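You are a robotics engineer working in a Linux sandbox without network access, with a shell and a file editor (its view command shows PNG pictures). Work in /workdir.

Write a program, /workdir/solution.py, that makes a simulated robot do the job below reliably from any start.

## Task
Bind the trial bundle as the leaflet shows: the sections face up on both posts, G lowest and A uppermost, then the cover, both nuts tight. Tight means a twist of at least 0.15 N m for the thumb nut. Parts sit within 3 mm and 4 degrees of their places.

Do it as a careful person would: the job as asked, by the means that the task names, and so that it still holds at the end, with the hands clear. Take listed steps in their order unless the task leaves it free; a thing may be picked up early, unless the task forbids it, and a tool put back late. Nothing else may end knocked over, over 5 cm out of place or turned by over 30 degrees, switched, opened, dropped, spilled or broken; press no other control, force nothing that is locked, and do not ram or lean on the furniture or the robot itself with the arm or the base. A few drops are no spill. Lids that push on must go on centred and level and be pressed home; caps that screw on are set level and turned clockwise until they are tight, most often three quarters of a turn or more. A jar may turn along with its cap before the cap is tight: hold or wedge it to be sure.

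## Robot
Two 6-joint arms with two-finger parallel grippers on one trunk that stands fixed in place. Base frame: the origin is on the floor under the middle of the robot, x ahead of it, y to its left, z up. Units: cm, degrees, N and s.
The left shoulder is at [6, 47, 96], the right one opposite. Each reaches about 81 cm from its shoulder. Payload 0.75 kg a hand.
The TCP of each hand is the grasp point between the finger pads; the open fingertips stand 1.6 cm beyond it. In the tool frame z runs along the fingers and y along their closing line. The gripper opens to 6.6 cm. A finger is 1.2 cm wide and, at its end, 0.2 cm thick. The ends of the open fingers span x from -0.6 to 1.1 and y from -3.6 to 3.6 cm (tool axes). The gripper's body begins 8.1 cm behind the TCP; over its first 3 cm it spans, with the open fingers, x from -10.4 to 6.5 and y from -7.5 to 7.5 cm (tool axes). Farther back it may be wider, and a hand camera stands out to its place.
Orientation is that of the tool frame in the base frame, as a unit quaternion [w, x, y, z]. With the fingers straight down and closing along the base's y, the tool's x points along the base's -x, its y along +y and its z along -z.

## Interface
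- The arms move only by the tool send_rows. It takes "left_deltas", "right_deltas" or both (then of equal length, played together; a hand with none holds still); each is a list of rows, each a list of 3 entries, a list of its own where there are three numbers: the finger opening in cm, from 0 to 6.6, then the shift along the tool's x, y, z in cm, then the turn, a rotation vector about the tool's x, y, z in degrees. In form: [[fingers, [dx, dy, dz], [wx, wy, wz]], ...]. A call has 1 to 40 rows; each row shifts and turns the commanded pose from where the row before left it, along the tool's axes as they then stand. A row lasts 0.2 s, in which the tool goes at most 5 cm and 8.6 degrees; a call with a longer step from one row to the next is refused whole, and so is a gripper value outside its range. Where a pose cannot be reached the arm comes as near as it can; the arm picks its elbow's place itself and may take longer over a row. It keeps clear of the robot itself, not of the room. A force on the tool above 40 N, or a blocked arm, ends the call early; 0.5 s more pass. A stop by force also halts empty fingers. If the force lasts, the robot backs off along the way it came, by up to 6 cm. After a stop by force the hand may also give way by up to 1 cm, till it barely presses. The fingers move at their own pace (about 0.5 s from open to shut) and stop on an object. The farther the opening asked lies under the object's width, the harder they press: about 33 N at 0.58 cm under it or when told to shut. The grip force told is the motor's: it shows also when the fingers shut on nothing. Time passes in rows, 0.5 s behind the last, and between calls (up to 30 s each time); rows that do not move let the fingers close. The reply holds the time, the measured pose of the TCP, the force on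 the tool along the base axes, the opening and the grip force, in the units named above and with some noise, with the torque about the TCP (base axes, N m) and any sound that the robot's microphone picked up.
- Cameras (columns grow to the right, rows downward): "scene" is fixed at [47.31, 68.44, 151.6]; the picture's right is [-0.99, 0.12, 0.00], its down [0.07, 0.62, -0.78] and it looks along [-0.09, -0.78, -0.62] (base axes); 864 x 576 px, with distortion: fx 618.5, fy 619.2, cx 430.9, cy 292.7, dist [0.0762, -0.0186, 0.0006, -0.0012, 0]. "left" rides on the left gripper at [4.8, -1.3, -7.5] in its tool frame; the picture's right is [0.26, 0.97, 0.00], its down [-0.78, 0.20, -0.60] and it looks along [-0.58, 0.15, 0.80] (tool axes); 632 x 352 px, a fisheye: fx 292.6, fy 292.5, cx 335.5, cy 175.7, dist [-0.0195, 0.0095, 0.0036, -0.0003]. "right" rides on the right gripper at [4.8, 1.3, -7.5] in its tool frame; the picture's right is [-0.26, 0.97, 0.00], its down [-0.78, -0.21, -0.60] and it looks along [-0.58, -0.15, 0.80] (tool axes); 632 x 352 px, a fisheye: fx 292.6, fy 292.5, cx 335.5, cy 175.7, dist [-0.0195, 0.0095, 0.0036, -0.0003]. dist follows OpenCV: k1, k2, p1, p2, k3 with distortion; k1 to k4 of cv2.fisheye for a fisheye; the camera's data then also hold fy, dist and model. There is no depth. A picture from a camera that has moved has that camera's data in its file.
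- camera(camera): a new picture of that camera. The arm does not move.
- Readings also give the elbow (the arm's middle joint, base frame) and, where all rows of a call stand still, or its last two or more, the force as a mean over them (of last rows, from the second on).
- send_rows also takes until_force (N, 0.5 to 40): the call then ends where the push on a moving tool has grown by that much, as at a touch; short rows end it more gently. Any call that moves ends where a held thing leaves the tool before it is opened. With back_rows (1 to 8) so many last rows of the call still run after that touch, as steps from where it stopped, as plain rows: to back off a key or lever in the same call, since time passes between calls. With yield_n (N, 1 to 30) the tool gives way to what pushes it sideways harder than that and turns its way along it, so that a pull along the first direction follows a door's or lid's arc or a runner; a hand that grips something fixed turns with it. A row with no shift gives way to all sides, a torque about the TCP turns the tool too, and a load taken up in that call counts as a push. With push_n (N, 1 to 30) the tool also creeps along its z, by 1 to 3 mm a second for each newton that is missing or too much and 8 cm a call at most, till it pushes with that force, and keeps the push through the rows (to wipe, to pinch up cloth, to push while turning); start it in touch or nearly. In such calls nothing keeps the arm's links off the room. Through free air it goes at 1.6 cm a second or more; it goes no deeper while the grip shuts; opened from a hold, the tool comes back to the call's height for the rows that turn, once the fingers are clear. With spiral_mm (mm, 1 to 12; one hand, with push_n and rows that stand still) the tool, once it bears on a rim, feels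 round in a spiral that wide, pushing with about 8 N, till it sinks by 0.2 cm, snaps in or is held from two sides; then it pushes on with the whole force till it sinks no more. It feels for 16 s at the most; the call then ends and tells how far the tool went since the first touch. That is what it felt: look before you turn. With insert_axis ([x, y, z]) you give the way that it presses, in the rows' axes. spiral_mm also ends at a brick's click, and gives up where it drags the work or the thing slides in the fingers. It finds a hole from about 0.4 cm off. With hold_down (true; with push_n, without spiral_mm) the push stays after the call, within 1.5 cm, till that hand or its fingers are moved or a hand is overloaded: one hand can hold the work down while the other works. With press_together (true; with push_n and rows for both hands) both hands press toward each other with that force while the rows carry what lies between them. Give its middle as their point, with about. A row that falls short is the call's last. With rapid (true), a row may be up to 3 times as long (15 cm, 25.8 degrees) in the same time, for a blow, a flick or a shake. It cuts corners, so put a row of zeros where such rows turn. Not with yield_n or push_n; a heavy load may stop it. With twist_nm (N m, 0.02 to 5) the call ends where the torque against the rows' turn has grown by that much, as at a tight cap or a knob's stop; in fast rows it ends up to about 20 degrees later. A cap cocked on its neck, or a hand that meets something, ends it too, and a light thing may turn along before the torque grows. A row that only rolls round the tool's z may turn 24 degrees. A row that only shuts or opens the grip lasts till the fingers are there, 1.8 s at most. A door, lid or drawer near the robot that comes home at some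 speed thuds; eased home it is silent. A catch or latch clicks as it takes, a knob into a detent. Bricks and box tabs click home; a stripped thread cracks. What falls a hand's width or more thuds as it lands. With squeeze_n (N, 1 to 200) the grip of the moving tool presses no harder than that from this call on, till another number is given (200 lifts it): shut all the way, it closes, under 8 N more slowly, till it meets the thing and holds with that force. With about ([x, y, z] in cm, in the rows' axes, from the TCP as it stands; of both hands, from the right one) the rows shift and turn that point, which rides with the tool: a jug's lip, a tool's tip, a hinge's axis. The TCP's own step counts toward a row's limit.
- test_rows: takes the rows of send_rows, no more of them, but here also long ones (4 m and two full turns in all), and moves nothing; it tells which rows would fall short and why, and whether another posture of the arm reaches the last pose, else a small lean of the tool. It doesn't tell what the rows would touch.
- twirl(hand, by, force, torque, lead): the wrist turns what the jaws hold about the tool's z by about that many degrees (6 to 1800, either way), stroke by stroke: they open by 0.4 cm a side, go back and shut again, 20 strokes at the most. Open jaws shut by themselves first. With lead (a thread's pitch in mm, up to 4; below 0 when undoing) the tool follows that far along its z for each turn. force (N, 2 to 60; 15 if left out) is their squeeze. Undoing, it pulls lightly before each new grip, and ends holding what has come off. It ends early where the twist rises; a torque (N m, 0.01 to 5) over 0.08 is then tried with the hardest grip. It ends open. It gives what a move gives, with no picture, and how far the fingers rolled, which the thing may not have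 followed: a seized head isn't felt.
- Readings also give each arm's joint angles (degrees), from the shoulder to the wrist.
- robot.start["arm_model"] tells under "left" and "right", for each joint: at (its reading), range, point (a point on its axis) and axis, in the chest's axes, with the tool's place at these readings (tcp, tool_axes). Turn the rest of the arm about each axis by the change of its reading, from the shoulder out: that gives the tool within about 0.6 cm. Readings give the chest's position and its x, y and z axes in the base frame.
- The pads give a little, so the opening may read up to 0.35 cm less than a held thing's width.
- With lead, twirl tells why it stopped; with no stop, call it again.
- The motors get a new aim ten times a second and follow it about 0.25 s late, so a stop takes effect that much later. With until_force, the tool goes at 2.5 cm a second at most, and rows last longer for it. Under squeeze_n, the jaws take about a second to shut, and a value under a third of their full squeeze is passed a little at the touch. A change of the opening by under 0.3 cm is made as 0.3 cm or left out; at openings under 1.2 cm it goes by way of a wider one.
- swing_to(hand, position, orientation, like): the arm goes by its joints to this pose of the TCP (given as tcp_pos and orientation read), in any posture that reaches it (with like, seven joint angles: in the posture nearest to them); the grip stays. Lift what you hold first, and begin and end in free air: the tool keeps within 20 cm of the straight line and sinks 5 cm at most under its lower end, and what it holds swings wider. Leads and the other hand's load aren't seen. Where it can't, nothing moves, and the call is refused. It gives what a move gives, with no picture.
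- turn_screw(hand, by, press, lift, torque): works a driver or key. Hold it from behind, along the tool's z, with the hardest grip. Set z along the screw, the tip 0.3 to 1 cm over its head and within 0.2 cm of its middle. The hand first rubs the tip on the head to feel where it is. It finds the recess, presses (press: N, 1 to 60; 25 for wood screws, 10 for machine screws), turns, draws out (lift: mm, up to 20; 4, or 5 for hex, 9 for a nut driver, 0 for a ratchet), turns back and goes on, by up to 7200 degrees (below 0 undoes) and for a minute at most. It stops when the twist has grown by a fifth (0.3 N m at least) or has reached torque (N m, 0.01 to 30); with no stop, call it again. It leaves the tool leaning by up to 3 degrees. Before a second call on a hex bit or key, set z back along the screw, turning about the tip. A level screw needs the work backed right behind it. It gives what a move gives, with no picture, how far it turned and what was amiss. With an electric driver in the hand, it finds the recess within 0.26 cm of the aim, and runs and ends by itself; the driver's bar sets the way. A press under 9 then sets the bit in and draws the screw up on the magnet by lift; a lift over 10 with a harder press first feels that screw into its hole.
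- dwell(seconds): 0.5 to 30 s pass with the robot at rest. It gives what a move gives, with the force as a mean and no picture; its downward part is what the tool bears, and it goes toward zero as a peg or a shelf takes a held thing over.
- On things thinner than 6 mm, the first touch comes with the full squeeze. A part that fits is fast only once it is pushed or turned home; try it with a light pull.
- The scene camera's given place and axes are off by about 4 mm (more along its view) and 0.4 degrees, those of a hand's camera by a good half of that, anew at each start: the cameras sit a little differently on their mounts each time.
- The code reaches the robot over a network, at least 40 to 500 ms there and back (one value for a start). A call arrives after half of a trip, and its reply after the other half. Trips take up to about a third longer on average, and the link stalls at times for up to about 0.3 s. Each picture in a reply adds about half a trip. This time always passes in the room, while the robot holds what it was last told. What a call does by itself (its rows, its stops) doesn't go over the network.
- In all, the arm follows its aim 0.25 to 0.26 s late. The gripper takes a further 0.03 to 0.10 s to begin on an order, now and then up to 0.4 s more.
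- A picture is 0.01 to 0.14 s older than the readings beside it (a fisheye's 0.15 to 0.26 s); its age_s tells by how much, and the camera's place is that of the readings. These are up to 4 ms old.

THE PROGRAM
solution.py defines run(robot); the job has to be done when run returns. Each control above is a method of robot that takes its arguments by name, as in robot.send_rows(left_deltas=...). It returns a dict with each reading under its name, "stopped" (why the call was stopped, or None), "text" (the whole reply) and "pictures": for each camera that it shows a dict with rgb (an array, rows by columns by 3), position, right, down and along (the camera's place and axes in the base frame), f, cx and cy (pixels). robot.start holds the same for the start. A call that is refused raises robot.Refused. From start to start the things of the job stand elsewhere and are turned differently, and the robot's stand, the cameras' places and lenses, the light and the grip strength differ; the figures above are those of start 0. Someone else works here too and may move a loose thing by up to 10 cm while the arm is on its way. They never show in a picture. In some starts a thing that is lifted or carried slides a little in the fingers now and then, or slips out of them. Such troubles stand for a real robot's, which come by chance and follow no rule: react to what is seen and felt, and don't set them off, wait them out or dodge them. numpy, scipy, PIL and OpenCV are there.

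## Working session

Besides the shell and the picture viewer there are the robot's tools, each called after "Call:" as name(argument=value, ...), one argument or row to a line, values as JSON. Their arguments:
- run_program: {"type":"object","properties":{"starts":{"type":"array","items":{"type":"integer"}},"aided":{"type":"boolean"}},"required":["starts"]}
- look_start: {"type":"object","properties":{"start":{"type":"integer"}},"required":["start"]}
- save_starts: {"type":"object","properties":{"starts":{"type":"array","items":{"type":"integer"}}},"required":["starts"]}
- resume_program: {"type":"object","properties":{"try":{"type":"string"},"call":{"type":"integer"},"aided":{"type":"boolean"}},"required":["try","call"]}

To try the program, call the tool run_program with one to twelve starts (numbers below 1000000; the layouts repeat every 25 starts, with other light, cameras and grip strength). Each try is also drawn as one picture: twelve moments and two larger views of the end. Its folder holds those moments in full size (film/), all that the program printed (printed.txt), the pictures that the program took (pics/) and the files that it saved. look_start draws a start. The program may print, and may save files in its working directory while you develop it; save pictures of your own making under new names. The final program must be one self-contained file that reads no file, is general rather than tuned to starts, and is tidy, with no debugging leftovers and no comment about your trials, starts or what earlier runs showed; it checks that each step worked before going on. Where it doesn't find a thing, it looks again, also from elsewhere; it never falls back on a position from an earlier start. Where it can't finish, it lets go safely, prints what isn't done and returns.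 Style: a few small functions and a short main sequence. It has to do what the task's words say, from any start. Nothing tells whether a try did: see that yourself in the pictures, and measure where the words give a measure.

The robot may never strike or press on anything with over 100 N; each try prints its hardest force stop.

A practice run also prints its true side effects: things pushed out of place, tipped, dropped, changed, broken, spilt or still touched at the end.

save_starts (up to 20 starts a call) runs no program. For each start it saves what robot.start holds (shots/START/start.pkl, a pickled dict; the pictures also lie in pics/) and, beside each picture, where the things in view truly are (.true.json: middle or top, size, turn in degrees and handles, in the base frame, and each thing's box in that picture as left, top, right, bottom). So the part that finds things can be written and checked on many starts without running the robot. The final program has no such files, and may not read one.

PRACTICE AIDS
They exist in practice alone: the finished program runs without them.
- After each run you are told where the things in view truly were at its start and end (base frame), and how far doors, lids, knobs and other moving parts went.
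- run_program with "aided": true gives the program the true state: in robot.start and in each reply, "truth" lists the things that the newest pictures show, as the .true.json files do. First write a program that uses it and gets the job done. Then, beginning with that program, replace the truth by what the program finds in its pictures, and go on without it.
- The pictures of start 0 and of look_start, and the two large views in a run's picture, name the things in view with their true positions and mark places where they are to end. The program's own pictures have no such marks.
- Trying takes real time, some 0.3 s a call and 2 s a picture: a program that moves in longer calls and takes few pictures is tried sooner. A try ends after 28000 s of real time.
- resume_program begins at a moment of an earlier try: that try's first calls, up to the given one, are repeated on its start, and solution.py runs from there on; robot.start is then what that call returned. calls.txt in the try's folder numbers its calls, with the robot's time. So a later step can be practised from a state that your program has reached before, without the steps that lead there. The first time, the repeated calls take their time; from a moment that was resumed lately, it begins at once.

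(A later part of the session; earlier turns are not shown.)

```bash
cd /workdir && cat src/40_arm.py src/50_room.py
```

```text
# ---------------------------------------------------------------- the arms

UPPER_ARM, FOREARM, HAND = (5.955, 30.), 30., 20.
LOWEST, HIGHEST = np.array([-120, -70, 16, -171, 12, -171]), np.array([120, 69.5, 165, 171, 116, 171])
# How far friction and sag leave each joint from its aim, going down and going up.
LAG = np.array([[.17, 2.3, .8, .17, .2, .2], [-.2, .12, -.25, -.15, -.3, -.15]])
# The doubt about each joint's zero, about the shoulder's pose and about the camera's mount.
ARM_DOUBT = np.array([2.5, 1.5, 1.5, 4, 2, 3, 3, 3, .15, .1, .1, .4, .2, .2, .2, .25, .25, .25])
EMPTY = .07  # fingers that have shut on nothing are nearer than this
FINGER = np.concatenate([grid((-.6, .9), (0, .3), [1.6]), grid((-1.2, 1.75), (0, 2.9), [-2.6]),
                         grid((-1.8, 2.1), (0, 3.6), [-4.2]), grid((-2, 2.3), (0, 3.6), [-8.1])])
LINKS = [[box((-2.5, 8), (-3.5, 3.5), (8, 33))], [box((0, 32), (-3.2, 3.2), (-3, 3))],
         [box((-2.2, 2.3), (-7.5, 7.5), (-10.6, -8.1)), box((-3.3, 3.3), (-3.5, 3.5), (-21, -10)),
          box((-10.6, -3), (-2.6, 2.6), (-15, -9.2)),
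          Solid(np.r_[grid((2.6, 5.4), (-2.4, 2.4), [-6.9]), grid((2.6, 6.5), (-2.4, 2.4), (-9.2, -10.6))])]]


class Unfinished(Exception):
    """A step that can't be done."""


class Dropped(Unfinished):
    """What a hand carried has left it."""


def fingers(width, frame=np.eye(4)):
    return [Solid(place(frame, FINGER * [1, sign, 1] + sign * width / 2 * Y)) for sign in (-1, 1)]


def gripper(width):
    return LINKS[2] + fingers(width)


def links(base, side, joints):
    """The poses of the upper arm, the forearm and the tool."""
    waist, shoulder, elbow, roll, bend, spin = np.moveaxis(joints, -1, 0)
    upper = base @ turn(z=side * waist) @ turn(y=shoulder)
    fore = upper @ shift(UPPER_ARM[0], 0, UPPER_ARM[1]) @ turn(y=elbow - 90) @ turn(x=side * roll)
    return upper, fore, fore @ shift(FOREARM) @ turn(y=bend + 90) @ turn(z=side * spin) @ shift(z=HAND)


def joints_for(base, side, tools):
    """The joints that give these tool poses; out of reach the elbow comes out straight."""
    tools = inv(base) @ tools
    x, y, z = np.moveaxis(tools[..., :3, 3] - HAND * tools[..., :3, 2], -1, 0)
    upper, crook = np.hypot(*UPPER_ARM), np.arctan2(*UPPER_ARM)
    reach = norm([x, y, z], axis=0)
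    at_shoulder = np.arccos(np.clip((upper ** 2 + reach ** 2 - FOREARM ** 2) / (2 * upper * reach), -1, 1))
    at_elbow = np.arccos(np.clip((reach ** 2 - upper ** 2 - FOREARM ** 2) / (2 * upper * FOREARM), -1, 1))
    waist, shoulder, elbow = np.degrees([np.arctan2(y, x), np.arctan2(np.hypot(x, y), z) - at_shoulder - crook,
                                         at_elbow + crook])
    rest = inv(turn(z=waist) @ turn(y=shoulder + elbow - 90)) @ tools @ turn(y=-90)
    roll, bend, spin = np.degrees([np.arctan2(rest[..., 1, 0], -rest[..., 2, 0]), np.arccos(rest[..., 0, 0].clip(-1, 1)),
                                   np.arctan2(rest[..., 0, 1], rest[..., 0, 2])])
    return np.stack([side * waist, shoulder, elbow, side * roll, bend, side * spin], -1)


class Arm:
    """One arm. Its joints and its tool pose are the true ones, as far as its camera has shown the readings' errors."""

    def __init__(self, robot, hand):
        self.robot, self.hand, self.side = robot, hand, 1 if hand == "right" else -1
        model, chest = robot.start["arm_model"][hand], np.round(robot.start["chest position"], 1)
        self.shoulder = shift(*(chest + model["point"][1]))
        self.errors, self.sightings, self.sag = np.zeros(18), [], np.zeros(6)
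        self.held, self.in_hand, self.opening, self.adrift = None, np.eye(4), 6.6, True
        self.take_in(robot.start)
        self.aim, self.mount = self.told, inv(self.told) @ View(robot.start["pictures"][hand]).pose

    def take_in(self, reply):
        w, *xyz = reply[self.hand + "_orientation"]
        self.told = pose(Rotation.from_quat([*xyz, w]).as_matrix(), reply[self.hand + "_tcp_pos"])
        self.width, self.reply = reply[self.hand + "_gripper_width"], reply
        if self.held:
            self.held.pose = self.tool @ self.in_hand

    @property
    def joints(self):
        return joints_for(self.shoulder, self.side, self.told) + self.errors[:6]

    @property
    def tool(self):
        return self.links(self.joints)[2]

    @property
    def base(self):
        return self.shoulder @ untwist(self.errors[6:12])

    def links(self, joints):
        return links(self.base, self.side, joints)

    def solve(self, tools):
        return joints_for(self.base, self.side, tools)

    def strain(self, joints):
        """A cost that grows toward the joints' limits and is infinite beyond them."""
        room = np.minimum(joints - self.errors[:6] - LOWEST, HIGHEST - joints + self.errors[:6])
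        return np.where(room > 0, np.exp(-room.clip(0) / 8), np.inf).sum(-1)

    def camera(self, read, errors):
        tool = links(self.shoulder @ untwist(errors[6:12]), self.side, read + errors[:6])[2]
        return tool @ self.mount @ untwist(errors[12:])

    def bodies(self):
        upper, fore, tool = self.links(self.joints)
        return [Body(LINKS[0], upper), Body(LINKS[1], fore), Body(gripper(self.width), tool)]

    def view(self, reply):
        return View(reply["pictures"][self.hand], fingers(self.width, inv(self.mount)))

    def look(self):
        """A new picture from the hand's camera, at the pose where that is believed to be."""
        self.take_in(self.robot.dwell(seconds=.5))
        view = self.view(self.robot.camera(camera=self.hand))
        view.read = joints_for(self.shoulder, self.side, view.pose @ inv(self.mount))
        view.pose = self.camera(view.read, self.errors)
        return view

    def calibrate(self, view):
        """Learn from one more picture whose true pose was found."""
        scatter = view.scatter + np.diag(np.repeat([.06, .12], 3) ** 2)
        self.sightings.append((view.read, inv(view.pose), inv(np.linalg.cholesky(scatter))))
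        self.fit_errors()

    def fit_errors(self):
        read, back, weight = map(np.array, zip(*self.sightings))

        def misses(errors):
            miss = weight @ twist(back @ self.camera(read, errors))[..., None]
            return np.r_[miss.ravel(), errors / ARM_DOUBT]

        self.errors = least_squares(misses, self.errors, loss="soft_l1", f_scale=2, max_nfev=12).x

    def aim_for(self, joints, way=0):
        """The pose to command for these joints, when each comes down (-1), comes up (1) or rests (0)."""
        lag = self.sag + (LAG[0] * (1 - way) + LAG[1] * (1 + way)) / 2
        return links(self.shoulder, self.side, joints - self.errors[:6] - lag)[2]

    def resume(self):
        """Make the commanded pose known, at the start and after a call that didn't end where its rows did."""
        aim = self.aim_for(self.joints)
        x, y, z, w = Rotation.from_matrix(aim[:3, :3]).as_quat().tolist()
        with suppress(self.robot.Refused):
            self.take_in(self.robot.swing_to(hand=self.hand, position=aim[:3, 3].tolist(), orientation=[w, x, y, z]))
            self.aim, self.adrift = aim, False

    def send(self, aims, **options):
        poses = [self.aim]
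        for aim in aims:
            step = twist(inv(poses[-1]) @ aim)
            poses.extend(between(poses[-1], aim, 1 + int(max(norm(step[:3]) / 4.9, norm(step[3:]) / 8.5))))
        steps, self.aim = twist(inv(poses[:-1]) @ poses[1:]), poses[-1]
        for first in range(0, len(steps), 40):
            rows = [[float(self.opening), step[:3].tolist(), step[3:].tolist()] for step in steps[first:first + 40]]
            self.take_in(self.robot.send_rows(**{self.hand + "_deltas": rows}, **options))
            self.halt = self.reply["stopped"] or "out of reach" * ("out of reach" in self.reply["text"])
            if self.halt or "push_n" in options:
                self.aim, self.adrift = self.told, True
            if self.held and self.width < EMPTY:
                self.held = None
                raise Dropped(f"the {self.hand} hand has lost its load")
            if self.halt:
                break
        return not self.halt

    def rub_down(self, force):
        """Push straight down, and feel round in a spiral till the tool sinks."""
        self.send([self.aim] * 2, push_n=force, spiral_mm=4, insert_axis=(-self.told[2, :3]).tolist())

    def grip(self, opening, squeeze=200):
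        if opening != self.opening:
            self.opening = opening
            self.send([self.aim_for(self.joints)] * 2, squeeze_n=squeeze)

    def follow(self, path, pace=1., way=None, **options):
        """Drive the joints through a path, each aimed past its goal by its lag; tell whether nothing stopped them."""
        path = np.vstack([self.joints, path])
        fine = np.vstack([path[:1]] + [np.linspace(a, b, 2 + int(abs(b - a).max() / 2))[1:] for a, b in zip(path, path[1:])])
        tools = self.links(fine)[2]
        steps = twist(inv(tools[:-1]) @ tools[1:])
        clock = np.r_[0, np.maximum(norm(steps[:, :3], axis=1) / 3.5, norm(steps[:, 3:], axis=1) / 6.5).cumsum() / pace]
        ticks = np.linspace(0, clock[-1], 2 + int(clock[-1]))
        marks = np.array([np.interp(ticks, clock, column) for column in fine.T]).T
        trend, aims = np.zeros(6), []
        for before, mark in zip(marks, marks[1:]):
            trend = (.8 * trend + (mark - before) / .1).clip(-1, 1)
            aims.append(self.aim_for(mark, trend if way is None else way))
        return self.send(aims, **options)

    def glide(self, tool, pace=.5):
        """Move the tool straight to a pose; go on when it's only stopped by parting from what it has let go."""
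        step = twist(inv(self.tool) @ tool)
        self.follow(self.solve(between(self.tool, tool, 1 + int(norm(step[:3]) + norm(step[3:]) / 3))), pace)
        if "left the tool" in self.halt:
            self.glide(tool, pace)

    def settle(self, tool, tolerance, onward=-Z, point=(0, 0, 0)):
        """Bring a point of the tool exactly to its place. At each try all joints come from 2 cm behind, the way
        that they turn when the tool goes on, so that their lags repeat and can be learnt."""
        goal = self.solve(tool)
        run_up = 2 * (self.solve(shift(*onward) @ tool) - goal)
        way = np.copysign(1, run_up)
        for _ in range(4):
            self.follow([goal - way * np.maximum(abs(run_up), [.5, 1, 1.2, .8, .8, .8])], .5, -way)
            self.follow([goal], .13, way)
            miss = place(self.tool, point) - place(tool, point)
            print("settle", miss)
            if self.halt:
                break
            self.sag = (self.sag + .8 * (self.joints - goal)).clip(-1, 1)
            if norm(miss - .5 * (miss @ onward) * onward) < tolerance:
                break

    def close_in(self, tool, standoff, tolerance=.2):
        """Line the open fingers up while they are clear of a thing, then move them straight round it.
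        Give how far they end from their place."""
        self.settle(tool @ shift(z=-standoff), tolerance, tool[:3, 2])
        self.glide(tool, .15)
        print("closed", twist(inv(tool) @ self.tool)[:3])
        return norm((self.tool - tool)[:3, 3])


# ---------------------------------------------------------------- the room and the ways through it

PARKED = np.array([0, -35, 95, 0, 100, 0.])
WORK_AREA = shift(50, -15, BOARD)  # the middle of the part of the table that is searched
UPRIGHT = pose(np.array([-Z, -X, Y]).T)  # a plate standing on its hole edge and facing along y


class Sorter(Body):
    """Four slots in a row along y, which is also the way that the plates face."""

    def __init__(self, frame, plates):
        super().__init__([box((-8, 8), (-10, 10), (0, 5))], frame)
        self.plates, self.aside = list(plates), np.zeros(3)
        for plate, y in zip(plates, (np.arange(4) - 1.5) * 5.5):
            plate.pose = frame @ shift(0, y + plate.thickness / 2, 1.4 + plate.back) @ UPRIGHT

    def move(self, motion):
        for body in self, *self.plates:
            body.pose = motion @ body.pose

    def hull(self):
        if not self.plates:
            return self
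        points = np.concatenate([place(inv(self.pose) @ plate.pose, outline(plate.solids)) for plate in self.plates])
        return Body(self.solids + [box(*np.c_[points.min(0) - .3, points.max(0) + .3])], self.pose)


class Room:
    """What is known of the things, and the two arms among them."""

    def __init__(self, robot):
        self.robot, self.left, self.right = robot, Arm(robot, "left"), Arm(robot, "right")
        self.jig, self.posts = wooden_jig(), Round(POSTS, .25, 0, POST_TOP - .17)
        self.plates, self.stack = [Plate(*entry) for entry in STACK], [Plate("back board", "purple", .2, None, False)]
        self.sorters, self.bound = [], []
        self.table = Body([box((10, 120), (-120, 120), (0, TABLE))])
        self.stand = Body([box((-40, 18), (-90, 90), (78, 83.3))])
        self.unseen = [Body([box((20, 120), (-120, 120), (0, 92))])]
        self.put_jig(WORK_AREA)

    def put_jig(self, frame):
        self.jig.pose = self.posts.pose = self.stack[0].pose = frame

    @property
    def height(self):
        return sum(plate.thickness for plate in self.stack[1:])

    def other(self, arm):
        return self.left if arm is self.right else self.right

    def furniture(self):
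        """The table, the robot's stand, and the leaflet somewhere behind the jig."""
        leaflet = Solid(np.r_[grid((4.5, 36), (-32, 32), [-6]), grid((17, 36), (-32, 32), [21])])
        return [self.table, self.stand, Body([leaflet], self.jig.pose)]

    def bundle(self):
        """The jig on its runners, with all that lies on it."""
        pile = np.r_[grid((-13.9, 1.6), (-10.9, 10.9), (-1, self.height)), grid([-15.1], (-10.5, -7.5), [0]),
                     grid([-15.1], (7.5, 10.5), [max(0, self.height - .2)])]
        return Body([box((-12, 1), (-9.7, 9.7), (-6.2, -1.5)), box((-14.4, 2.4), (-11.7, 11.7), (-1.5, .7)), Solid(pile),
                     *(box((-.3, .3), (y - .3, y + .3), (0, POST_TOP)) for y in POSTS[:, 1])], self.jig.pose)

    def obstacles(self, arm):
        other, sorters = self.other(arm), [sorter.hull() for sorter in self.sorters]
        return [*self.furniture(), *other.bodies(), *filter(None, [other.held]), self.bundle(), *sorters, *self.bound, *self.unseen]

    def screens(self, arm=None):
        """All that may hide something from that arm's camera."""
        bodies = [self.jig, *self.stack[-1:], *self.sorters, *(plate for sorter in self.sorters for plate in sorter.plates)]
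        for each in self.left, self.right:
            bodies += [*filter(None, [each.held]), *(each.bodies() if each is not arm else [])]
        return bodies


def gaps(arm, joints, obstacles, width=None):
    """For each posture, how far the arm and its load stay from each obstacle."""
    load = [place(arm.in_hand, outline(arm.held.solids))] if arm.held else []
    parts = outline(LINKS[0]), outline(LINKS[1]), np.concatenate([outline(gripper(width or arm.width)), *load])
    points = np.concatenate([place(*pair) for pair in zip(arm.links(np.reshape(joints, (-1, 6))), parts)], axis=1)
    return distances(points, obstacles)


def distances(points, obstacles):
    """From each set of points to each obstacle."""
    flat = np.r_[points.reshape(-1, 3).T, np.ones((1, points[..., 0].size))].astype(np.float32)
    return np.stack([np.min([(np.float32(solid.planes @ inv(body.pose)) @ flat).max(0).reshape(points.shape[:-1]).min(-1)
                             for solid in body.solids], axis=0) for body in obstacles], -1)


def route(arm, goal, obstacles, margin):
    """A short path of joints to the goal, searched among random postures. Only near its ends may the margin shrink."""
    ends, random = np.array([arm.joints, goal]), np.random.default_rng(int(9 * margin))
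    at_ends = gaps(arm, ends, obstacles)

    def clear(joints):
        away = abs(joints[:, None] - ends).max(-1)[..., None]
        return (gaps(arm, joints, obstacles) > np.minimum(margin, (at_ends - .3 + margin / 40 * away).min(1))).all(-1)

    def passable(a, b):
        return clear(np.linspace(a, b, 3 + int(abs(b - a).max() / 2.5))).all()

    if passable(*ends):
        return ends[1:]
    nearby = shift(*(random.normal([-3, 0, 8], 6, (120, 1, 3)).T)).reshape(-1, 1, 4, 4) @ arm.links(ends)[2]
    anywhere = ends[0] + random.random((250, 1)) * (goal - ends[0]) + random.normal([0, -12, -5, 0, 0, 0], 20, (250, 6))
    nodes = np.r_[arm.solve(nearby).reshape(-1, 6), anywhere]
    nodes = nodes[np.isfinite(arm.strain(nodes))]
    nodes = np.r_[ends, nodes[clear(nodes)]]
    lengths, checked = 4 + norm((nodes[:, None] - nodes) * [1, 1, 1, .4, .5, .3], axis=-1) ** 1.1, set()
    for _ in range(600):
        before, path = dijkstra(lengths, indices=1, return_predecessors=True)[1], [0]
        while before[path[-1]] >= 0:
            path.append(before[path[-1]])
        if path[-1] != 1:
            break
        for pair in zip(path, path[1:]):
            if pair not in checked and not passable(*nodes[list(pair)]):
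                lengths[pair] = lengths[pair[::-1]] = 0
                break
            checked.add(pair)
        else:
            return nodes[path[1:]]
    if margin > 1:
        return route(arm, goal, obstacles, margin / 2)
    raise Unfinished(f"the {arm.hand} arm finds no free way")


def travel(room, arm, goal):
    if arm.adrift:
        arm.resume()
    arm.sag = arm.sag * np.exp(-norm(goal - arm.joints) / 30)
    if not arm.follow(route(arm, goal, room.obstacles(arm), 3), .7 if arm.held else 1.):
        raise Unfinished(f"the {arm.hand} arm was stopped on its way: {arm.halt}")


def park(room, arm):
    if abs(arm.joints - PARKED).max() > 10:
        travel(room, arm, PARKED)


def viewpoint(room, arm, bodies, nearest, shun=(), obstacles=(), margin=4., screens=(), way=-Z, cone=90):
    """The posture from which the arm's camera tells most about these bodies, away from those to be shunned.
    It looks the given way, give or take so many degrees."""
    random, count = np.random.default_rng(len(shun)), 30000
    centre = np.mean([place(body.pose, solid.points).mean(0) for body in bodies for solid in body.solids[:2]], axis=0)
    along = unit(random.normal(way, cone / 75, (count, 3)))
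    right = unit(np.cross(along, random.normal(size=(count, 3))))
    ranges = np.linspace(nearest, nearest + 24, count)[:, None]
    cameras = pose(np.stack([right, np.cross(along, right), along], -1), centre - along * ranges)
    cameras = cameras @ turn(x=random.uniform(-16, -4, count))
    joints = arm.solve(cameras @ inv(arm.mount))
    keep, blocking = [], [*room.obstacles(arm), *obstacles]
    for part in np.array_split(np.flatnonzero((arm.strain(joints) < 1.1) & (along @ way > np.cos(np.radians(cone)))), 12):
        if len(part) and len(keep) < 150:
            keep.extend(part[gaps(arm, joints[part], blocking).min(-1) > margin][:50])
    if not keep:
        raise Unfinished(f"the {arm.hand} camera can't be brought into view")
    view, screens, worth = arm.view(room.robot.start), [*bodies, *screens], []
    for view.pose, posture in zip(cameras[keep], joints[keep]):
        rows = [leverage(view, *view.marks(body, screens)[::2], body.pose) for body in bodies]
        told = np.mean([np.linalg.slogdet(part.T @ part + np.eye(6))[1] for part in rows])
        near = sum(np.exp(-norm(posture - other) / 40) for other in shun)
        worth.append(told - 12 * near - 2 * arm.strain(posture) - norm(posture - arm.joints) / 100)
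    return joints[keep[np.argmax(worth)]]
```

```bash
cd /workdir && cat src/60_survey.py src/70_plates.py
```

```text
# ---------------------------------------------------------------- finding the things

def register(room, view, limit, others=()):
    """Find a camera's true pose from the jig in its picture, up to so many degrees from where it is believed."""
    top = room.stack[-1]
    motions = about(view.pose, [0], [0], [-1, 0, 1], *[spread(limit, .7)] * 2, spread(.8 * limit, 2))
    view.pose = inv(search(view, [room.jig, top], motions, others)[0]) @ view.pose
    view.adapt(top, [room.jig, *others])
    free = {view: within(1.5, 3), top: within((.05, .05, .02), .2)}
    return matched(fit(view, [room.jig, top, room.posts], free, others, (12, 12, 8, 8, 6, 6, 4, 3, 2)), 80)


def find_jig(room):
    """Find roughly where the jig is: with the fixed camera, or else with the hands' cameras from several places."""
    motions, tried = about(WORK_AREA, spread(22, .8), spread(40, .8), [0], [0], [0], spread(12, 4)), []
    for arm in None, *[room.right, room.left] * 3:
        if arm:
            park(room, room.other(arm))
            tried.append(viewpoint(room, arm, [room.jig], 34, tried, margin=6, cone=30))
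            travel(room, arm, tried[-1])
        view = arm.look() if arm else View(room.robot.camera(camera="scene")["pictures"]["scene"])
        room.put_jig(search(view, [room.jig, *room.stack], motions, width=.6)[0] @ WORK_AREA)
        if register(room, view, 1.5, room.screens(arm)):
            return
        room.put_jig(WORK_AREA)
    raise Unfinished("the jig is not in sight")


def calibrate(room, arm, views=3):
    """Learn the errors of an arm's readings from pictures of the jig, taken in unlike postures."""
    park(room, room.other(arm))
    tried = []
    while len(arm.sightings) < views:
        if len(tried) > views + 3:
            raise Unfinished(f"the {arm.hand} camera doesn't find the jig")
        tried.append(viewpoint(room, arm, [room.jig], 26, tried, margin=3 if arm.sightings else 6))
        travel(room, arm, tried[-1])
        view = arm.look()
        if register(room, view, 4 if len(arm.sightings) > 1 else 10):
            arm.calibrate(view)


def anchor(room):
    """Correct the jig's place, so that the shoulders come out where they are on the robot."""
    arms = room.left, room.right
    left, right = (arm.base[:2, 3] for arm in arms)
    middle = np.mean([arm.shoulder[:2, 3] for arm in arms], axis=0)
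    motion = shift(*middle) @ turn(z=np.degrees(np.arctan2(*left - right))) @ shift(*-(left + right) / 2)
    room.put_jig(motion @ room.jig.pose)
    print("anchor", twist(motion), twist(room.jig.pose))
    for arm in arms:
        arm.sightings = [(read, back @ inv(motion), weight) for read, back, weight in arm.sightings]
        arm.errors[6:12] = twist(inv(arm.shoulder) @ motion @ arm.base)
        arm.fit_errors()


def spot_sorter(view, centre, plates):
    """The row of four of these plates, somewhere round a point, that matches the picture best."""
    along, across, best = spread(18, 1.5), spread(24, .5), (-1,)
    shifts = shift(*grid(along, across).T)
    toward = view.pose[:3, 3] - centre
    for yaw in np.degrees(np.arctan2(-toward[0], toward[1])) + spread(75, 5):
        frame, scores = shift(*centre) @ turn(z=yaw), []
        neighbour = Body([box((-20, 20), (.1, .2), (0, 11))], frame)
        for plate in plates:
            plate.pose = frame @ shift(0, plate.thickness / 2, 1.4 + plate.back) @ UPRIGHT
            scores.append(contrast(view, plate, frame @ shifts @ inv(frame) @ plate.pose, [plate, neighbour], .8, 24))
        scores = np.reshape(scores, (len(plates), len(along), len(across)))
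        rows = np.stack([scores[..., 11 * slot:len(across) - 33 + 11 * slot] for slot in range(4)])
        total = rows.max(1).clip(0).sum(0)
        i, j = np.unravel_index(total.argmax(), total.shape)
        if total[i, j] > best[0]:
            best = total[i, j], frame @ shift(along[i], across[j] + 8.25), rows[..., i, j]
    return Sorter(best[1], [plates[k] for k in linear_sum_assignment(-best[2])[1]])


def fit_sorter(view, sorter, limit):
    """Bring a sorter and its plates to where the picture shows them, up to so many cm from where they were."""
    plates, believed = sorter.plates, view.pose
    for reach, step in [(limit, .15 + limit / 14), (.9, .3)] if limit > 1 else []:
        motions = about(sorter.pose, spread(reach, 2 * step), spread(reach, step), [0], [0], [0], spread(3 * reach, 5 * step))
        sorter.move(search(view, plates, motions, [sorter], step + .1)[0])
    for plate in plates:
        view.adapt(plate, [sorter, *plates])
    doubt = within(.4, .7, place(inv(view.pose), sorter.pose[:3, 3] + 12 * Z))
    met = fit(view, plates, {view: doubt}, [sorter])
    if matched(met, 30):
        sorter.move(believed @ inv(view.pose))
    return met


def front_view(room, sorter, reach, tried, margin=4):
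    """A picture of a sorter from its front, by the arm that it faces, in a posture not tried yet."""
    arm = room.left if sorter.pose[1, 1] > 0 else room.right
    park(room, room.other(arm))
    arm.grip(6.6)
    way = unit(-sorter.pose[:3, 1] - Z)
    tried.append(viewpoint(room, arm, sorter.plates, reach, tried[-2:], margin=margin, way=way, cone=20))
    travel(room, arm, tried[-1])
    return arm.look()


def find_sorters(room):
    """Look on either side of the jig till every plate has been found in a sorter."""
    missing, tried = list(room.plates), []
    for x, y in (-8, 30), (-8, -30), (-16, 26), (-16, -26), (0, 26), (0, -26), (-8, 40), (-8, -40):
        centre = place(room.jig.pose, [x, y, TABLE - BOARD])
        if not missing or any(norm(sorter.pose[:3, 3] - centre) < 25 for sorter in room.sorters):
            continue
        sorter = Sorter(shift(*centre) @ turn(z=180 * (y > 0)), missing[:4])
        for reach in 40, 34:
            view = front_view(room, sorter, reach, tried)
            sorter = spot_sorter(view, sorter.pose[:3, 3], missing)
            if sum(matched(met, 25) for met in fit_sorter(view, sorter, 2)) >= min(4, len(missing) - 1):
                room.sorters.append(sorter)
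                missing = [plate for plate in missing if plate not in sorter.plates]
                break
    if missing:
        raise Unfinished("not found: " + ", ".join(plate.name for plate in missing))
    room.unseen = []


def survey(room):
    for arm in room.left, room.right:
        arm.resume()
        arm.glide(shift(z=max(0, 108 - arm.tool[2, 3])) @ arm.tool, 1)
    for arm in room.right, room.left:
        park(room, arm)
    find_jig(room)
    for arm in room.left, room.right:
        calibrate(room, arm)
    anchor(room)
    find_sorters(room)


# ---------------------------------------------------------------- the sections and the cover

FLAT = pose(np.array([Y, Z, X]).T)  # the tool on a plate: fingers toward the holes, pads on its faces
LET_GO = 2.  # the fingers open this much wider than a plate to leave it
APPROACH = shift(z=[[0], [-2], [-4.5]])
HOVER = shift(-6.5, 0, 4)  # over a standing plate and before its face, which the hand's camera then sees


def on_posts(room, plate, height):
    """A plate's pose with its holes on the posts' axes, so far over their tips. It slopes down to the holes: more
    once they are on, and more where the wrist has to stay over the robot's stand."""
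    least = np.interp(room.jig.pose[0, 3], (45, 50), (7, 3))
    middle, pitch = shift(z=plate.thickness / 2), np.interp(height, (-1.2, -.4), (min(9.4, 4 + 2.6 / plate.thickness), least))
    return room.jig.pose @ shift(z=POST_TOP + height) @ middle @ turn(y=pitch) @ middle


def depth(room):
    """How far a plate's holes are taken down the posts before it is let go."""
    return max(-1.7, room.height + .3 - POST_TOP)


def way_out(room, plate, tools):
    """For each grasp: two poses by which the opened fingers, as a ramp, let the tab edge down and leave it."""
    slope = tools[:, 1, 2] / tools[:, 0, 2]
    rim = shift(plate.front, tools[:, 1, 3] - slope * (tools[:, 0, 3] - plate.front), room.height + 2)
    ramp = turn(z=np.degrees(np.arctan(slope))) @ turn(y=40) @ shift(.3 - .8 * abs(slope), 0, (plate.thickness + LET_GO) / 2)
    return room.jig.pose @ rim @ ramp @ FLAT @ turn(z=180 * (tools[:, 2, 1] < 0)) @ shift(z=[[0], [-6]])


def grasps(room, plate):
    """Poses of the tool on the plate's tab edge, and for each what it costs the right arm to lay the plate by it."""
    offset, slant, flip = (cases := grid(spread(9, 1.5), spread(60, 10), (0, 180)))[abs(cases @ [4, 1, 0]) <= 50].T
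    tools = shift(plate.front + 1.3, offset, -plate.thickness / 2) @ turn(z=slant) @ FLAT @ turn(z=flip)
    poses = np.r_[[on_posts(room, plate, height) @ tools for height in (3, depth(room))], way_out(room, plate, tools)]
    joints = room.right.solve(poses)
    clear = gaps(room.right, joints, [room.table, room.stand, *(sorter.hull() for sorter in room.sorters)], 2.7)
    clear = clear.min(-1).reshape(len(poses), -1).min(0)
    body, tips = (distances(place(poses[:2], outline(solids)), [room.bundle()]).min((0, 2))
                  for solids in (LINKS[2], fingers(plate.thickness)))
    costs = (3 * room.right.strain(joints).max(0) + abs(offset) / 3 + np.maximum(abs(slant) / 40, (slant / 36) ** 2)
             + (2.5 - clear).clip(0) - 2 * tips.clip(None, 0))
    return tools, np.where((clear > .7) & (body > 1.3), costs, np.inf)


def extractions(room, arm, plate, tools):
    """For each grasp: the plate's pose once that arm has drawn it out of its sorter, and what that costs."""
    slide, swing = grid(spread(15, 3), spread(30, 10)).T
    ends = plate.pose @ shift(-17.5 - 11 * abs(np.sin(np.radians(swing))), slide) @ turn(z=swing)
    costs = arm.strain(arm.solve(ends[:, None] @ tools)) + (abs(slide) / 10 + abs(swing) / 15)[:, None]
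    joints = arm.solve(plate.pose @ np.array([[np.eye(4)], [shift(-5.5)], [HOVER]]) @ tools)
    others = [other for sorter in room.sorters for other in (sorter, *sorter.plates) if other is not plate]
    clear = gaps(arm, joints[0], [room.table, room.stand, *others], 3.4).min(-1) > .4
    return ends[costs.argmin(0)], np.where(clear, costs.min(0) + arm.strain(joints).max(0), np.inf)


def hands_apart(tool, tools):
    """How far a hand at each of these poses, or on its way there, stays from one that holds at the given pose."""
    return distances(place(tools @ APPROACH, outline(gripper(4))), [Body(gripper(3), tool)])[..., 0].min(0)


def plan_pick(room, plate):
    """Which arm takes the plate out, by which grasp and to where. The right one lays it, after a handover if need be."""
    tools, laying = grasps(room, plate)
    ends, costs = extractions(room, room.right, plate, tools)
    if np.min(costs + laying) < np.min(laying) + 3:
        best = np.argmin(costs + laying)
        return room.right, tools[best], ends[best]
    ends, costs = extractions(room, room.left, plate, tools)
    for i in np.flatnonzero(np.isfinite(costs)):
        apart = hands_apart(tools[i], tools[np.isfinite(laying)]) > 2
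        costs[i] += abs(tools[i, 1, 3]) / 6 + laying[np.isfinite(laying)][apart].min(initial=np.inf)
    if np.isinf(costs.min()):
        raise Unfinished(f"no arm can bring {plate.name} to the posts")
    return room.left, tools[costs.argmin()], ends[costs.argmin()]


def refind(room, sorter):
    """Look at a sorter from the front, wherever it has gone."""
    tried = []
    for _ in range(3):
        if matched(fit_sorter(front_view(room, sorter, 42, tried, 8), sorter, 11), 50):
            return
    raise Unfinished("a sorter is no longer in sight")


def clasp(arm, plate):
    """Shut the fingers on a plate; tell whether they hold one of its thickness."""
    arm.grip(0)
    if -.25 < arm.width - plate.thickness < .15 and arm.width > EMPTY:
        arm.held, arm.in_hand = plate, inv(arm.tool) @ plate.pose
    return arm.held is plate


def see_standing(view, sorter, plate):
    """Find a plate that has shifted in its slot."""
    others, foot = [sorter, *(other for other in sorter.plates if other is not plate)], plate.pose
    motions = about(foot, (0, -.8), spread(5, .5), spread(1, .5), [0], spread(12, 3), spread(9, 4.5))
    plate.pose = search(view, [plate], motions, others, .4)[0] @ foot
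    met = fit(view, [plate], {plate: within(.7, 3)}, others)
    print("standing", plate.name, met[0], twist(inv(foot) @ plate.pose))
    if not matched(met, 40):
        plate.pose = foot
    return matched(met, 40)


def take_out(room, plate):
    """Draw a plate out of its sorter; give the arm that holds it."""
    sorter, shifted = next(sorter for sorter in room.sorters if plate in sorter.plates), False
    for attempt in range(6):
        arm, tool, end = plan_pick(room, plate)
        end = inv(plate.pose) @ end
        before = plate.pose  # dbg
        park(room, room.other(arm))
        arm.grip(6.6)
        travel(room, arm, arm.solve(plate.pose @ HOVER @ tool))
        view = arm.look()
        found = shifted and see_standing(view, sorter, plate)
        if not found:
            met = fit_sorter(view, sorter, 1)
            print("hover", plate.name, arm.hand, met.ravel(), twist(inv(before) @ plate.pose))
            found = matched(met, 30) or (attempt and met[:, 1].sum() < 60)
        if not found:
            refind(room, sorter)
            shifted = attempt > 0
            continue
        start, shifted = plate.pose, True
        arm.grip(3.4)
        arm.glide(start @ shift(-5.5) @ tool)
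        with suppress(Dropped):
            if arm.close_in(start @ tool, 3.3, .3) < 1 and clasp(arm, plate):
                arm.glide(start @ shift(-5.5) @ tool, .35)
                arm.glide(start @ end @ tool, .5)
                sorter.plates.remove(plate)
                return arm
        plate.pose = start
        arm.grip(3.4)
        arm.glide(shift(z=6) @ arm.tool)
    raise Unfinished(f"{plate.name} can't be taken")


def see_held(view, arm, others):
    """Find in a picture how a plate lies between the pads: as is believed, or else shifted and bent down or up."""
    plate, tool, pads, tries = arm.held, arm.tool, place(inv(arm.in_hand), .5 * Z), []
    plate.pose = believed = tool @ arm.in_hand @ shift(z=pads[2] + plate.thickness / 2)
    view.adapt(plate, others)
    for pitch in None, 0, 4, -4, 8, -8:
        plate.pose = believed
        if pitch is not None:
            motions = about(believed @ shift(*pads), spread(3, .5), spread(3, .5), [0], [0], [pitch], spread(15, 2.5))
            plate.pose = search(view, [plate], motions, others)[0] @ believed
        met = fit(view, [plate], {plate: within((1, 1, .12), (2, 4, 4), pads)}, others)
        tries.append((met[0, 0] + 8 * (pitch is None), met, plate.pose))
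        if matched(met, 50, .8):
            break
    _, met, found = max(tries, key=lambda entry: entry[0])
    print("held", plate.name, met[0], twist(inv(tool @ arm.in_hand) @ found), len(tries))
    if matched(met, 50):
        arm.in_hand = inv(tool) @ found
    plate.pose = tool @ arm.in_hand
    return matched(met, 50)


def taking_grasps(room, plate):
    """The few best grasps that the left hand leaves free for the right one, and their costs."""
    tools, costs = grasps(room, plate)
    costs[hands_apart(inv(room.left.in_hand), tools) < 1.3] = np.inf
    best = np.argsort(costs)[:8]
    return tools[best], costs[best]


def meeting(room, plate):
    """A posture of the left arm that offers its plate where the right one can take it."""
    left, right, random = room.left, room.right, np.random.default_rng(0)
    tools, costs = taking_grasps(room, plate)
    x, y, z, yaw, swing, lean = random.uniform([22, -22, 104, -180, -50, -20], [48, 22, 120, 180, 50, 20], (8000, 6)).T
    poses = shift(x, y, z) @ turn(z=yaw) @ UPRIGHT @ turn(z=swing) @ turn(y=lean) @ shift(-plate.front)
    giving, which = left.solve(poses @ inv(left.in_hand)), random.integers(4, size=len(poses))
    taking = right.solve(poses @ tools[which] @ APPROACH)
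    costs = (costs[which] + 2 * left.strain(giving) + right.strain(taking).sum(0) + abs(lean) / 60
             + norm(giving - left.joints, axis=1) / 200 + abs(taking[0, :, 3]) / 300)
    for i in np.argsort(costs)[:min(200, np.isfinite(costs).sum())]:
        giver = [Body(solids, frame) for solids, frame in zip(LINKS, left.links(giving[i]))]
        if gaps(left, giving[i], room.obstacles(left)).min() > 2 and gaps(right, taking[:, i], giver, 4).min() > 1.3:
            return giving[i]
    raise Unfinished(f"no place to hand {plate.name} over")


def hand_over(room, plate):
    left, right, tried = room.left, room.right, []
    travel(room, left, meeting(room, plate))
    right.grip(6.6)
    for _ in range(3):
        tried.append(viewpoint(room, right, [plate], 24, tried, screens=left.bodies()))
        travel(room, right, tried[-1])
        if see_held(right.look(), left, left.bodies()):
            break
    else:
        raise Unfinished(f"{plate.name} is not in the left hand")
    tools, costs = taking_grasps(room, plate)
    joints = right.solve(plate.pose @ tools @ APPROACH)
    clear = gaps(right, joints, left.bodies(), 4).reshape(len(joints), len(tools), -1).min((0, 2)) > .8
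    costs = np.where(clear, costs + 2 * right.strain(joints).max(0), np.inf)
    if np.isinf(costs.min()):
        raise Unfinished(f"the right hand can't get at {plate.name}")
    tool = plate.pose @ tools[costs.argmin()]
    right.grip(4)
    travel(room, right, joints[-1, costs.argmin()])
    right.close_in(tool, 3.3)
    if not clasp(right, plate):
        raise Unfinished(f"the right hand missed {plate.name}")
    left.held = None
    left.grip(3)
    left.glide(left.tool @ shift(z=-7))
    left.grip(6.6)
    park(room, left)


def look_again(arm, first):
    """A new picture from a camera that hasn't been moved since the first one was registered."""
    view = arm.look()
    view.pose = first.pose @ inv(arm.camera(first.read, arm.errors)) @ view.pose
    return view


def watch_posts(room, plate, tried):
    """Bring the plate over the posts and the left camera to a new place where it sees both; give its picture of the jig."""
    left, right = room.left, room.right
    ghost = copy(plate)
    ghost.pose = on_posts(room, plate, 1)
    hand = [Body(solids, frame) for solids, frame in zip(LINKS, right.links(right.solve(ghost.pose @ inv(right.in_hand))))]
    left.grip(6.6)
    for _ in range(4):
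        travel(room, right, right.solve(shift(-4, -6) @ on_posts(room, plate, 16) @ inv(right.in_hand)))
        waiting = [*right.bodies(), plate]
        tried.append(viewpoint(room, left, [ghost, room.posts, room.stack[-1]], 16, tried, [ghost, *hand], 4, hand + waiting, cone=53))
        travel(room, left, tried[-1])
        view = left.look()
        if register(room, view, 3, waiting):
            left.calibrate(view)
            travel(room, right, right.solve(shift(-1.5) @ on_posts(room, plate, 2) @ inv(right.in_hand)))
            if see_held(look_again(left, view), right, right.bodies()):
                return view
    raise Unfinished(f"{plate.name} is not seen over the posts")


def thread(room, plate, first):
    """Guide the plate's holes onto the posts by sight, and well down them; tell whether they went on."""
    arm = room.right

    def holes():
        if not any(see_held(look_again(room.left, first), arm, arm.bodies()) for _ in range(3)):
            raise Unfinished(f"{plate.name} is not in the right hand")
        print("holes", (place(inv(room.jig.pose) @ plate.pose, POSTS - plate.thickness * Z) - POSTS - POST_TOP * Z).ravel())
        return place(inv(room.jig.pose) @ plate.pose, POSTS - plate.thickness * Z) - POSTS - POST_TOP * Z

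    def tool_at(height, x=0., y=0.):
        return shift(x, y) @ on_posts(room, plate, height) @ inv(arm.in_hand)

    for sweep in 0, .12, .24:
        for _ in range(3):
            arm.settle(tool_at(.5), .08, point=arm.in_hand[:3, 3])
            if arm.halt or norm(holes()[:, :2], axis=1).max() < .14:
                break
        if arm.halt:
            break
        path = [tool_at(.3 - i / 20, sweep * np.cos(i * np.pi / 4), sweep * np.sin(i * np.pi / 4)) for i in range(17)]
        arm.follow(arm.solve(np.array([*path, tool_at(-1.2)])), .06)
        height = holes()[:, 2].max()
        if height < -.55:
            arm.follow([arm.solve(shift(z=min(0, depth(room) - height)) @ arm.tool)], .06)
            if holes()[:, 2].max() < -.8:
                return True
        sight = first.pose[:3, 3] - place(room.jig.pose, POST_TOP * Z)
        first.pose = shift(*-sight * (height + .1).clip(-.15, .4) / sight[2]) @ first.pose
    arm.glide(tool_at(3), .2)
    return False


def lies_flat(room, plate, first):
    view, screens = look_again(room.left, first), room.right.bodies()
    plate.pose = rest = room.jig.pose @ shift(z=room.height + plate.thickness)
    view.adapt(plate, screens)
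    met = fit(view, [plate], {plate: within((.05, .05, .5), 2)}, screens)
    miss, plate.pose = twist(inv(rest) @ plate.pose), rest
    print("lies", met[0], miss)
    return matched(met, 50) and norm(miss[:2]) < .6 and miss[2] < .4


def press_down(room, spot):
    """Rub and push a plate that hangs on the posts down with the shut fingertips."""
    arm, away = room.right, room.right.joints
    tools = spot @ pinch(*grid(np.arange(0, 360, 15), spread(40, 10)).T)
    tool = tools[np.argmin(effort(arm, arm.solve(tools)) + tools[:, 2, 2] + 9 * (room_around(room, arm, tools) < 1))]
    over = shift(z=POST_TOP + 2 - room.height) @ tool
    travel(room, arm, arm.solve(over))
    arm.grip(0)
    arm.follow(arm.solve(between(arm.tool, shift(z=-.5) @ tool, 4)), .15, until_force=10)
    arm.rub_down(15)
    arm.glide(over)
    travel(room, arm, away)


def leave_flat(room, plate, first):
    """Let the threaded plate down, and see to it that it lies flat."""
    arm = room.right
    arm.held = None
    for tool, wider in zip(way_out(room, plate, inv(arm.in_hand)[None])[:, 0], (LET_GO, LET_GO + .8)):
        arm.grip(plate.thickness + wider)
        arm.glide(tool, .4)
    spots = [(-.4, 0), (0, -1.5), (0, 1.5), (-1.5, 0)]
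    while not lies_flat(room, plate, first):
        if not spots:
            raise Unfinished(f"{plate.name} doesn't lie flat on the posts")
        press_down(room, plate.pose @ shift(*spots.pop(0)))


def lay(room, plate):
    if take_out(room, plate) is room.left:
        hand_over(room, plate)
    tried = []
    while not thread(room, plate, first := watch_posts(room, plate, tried)):
        if len(tried) > 4:
            raise Unfinished(f"{plate.name} doesn't go onto the posts")
    leave_flat(room, plate, first)
    room.stack.append(plate)
```

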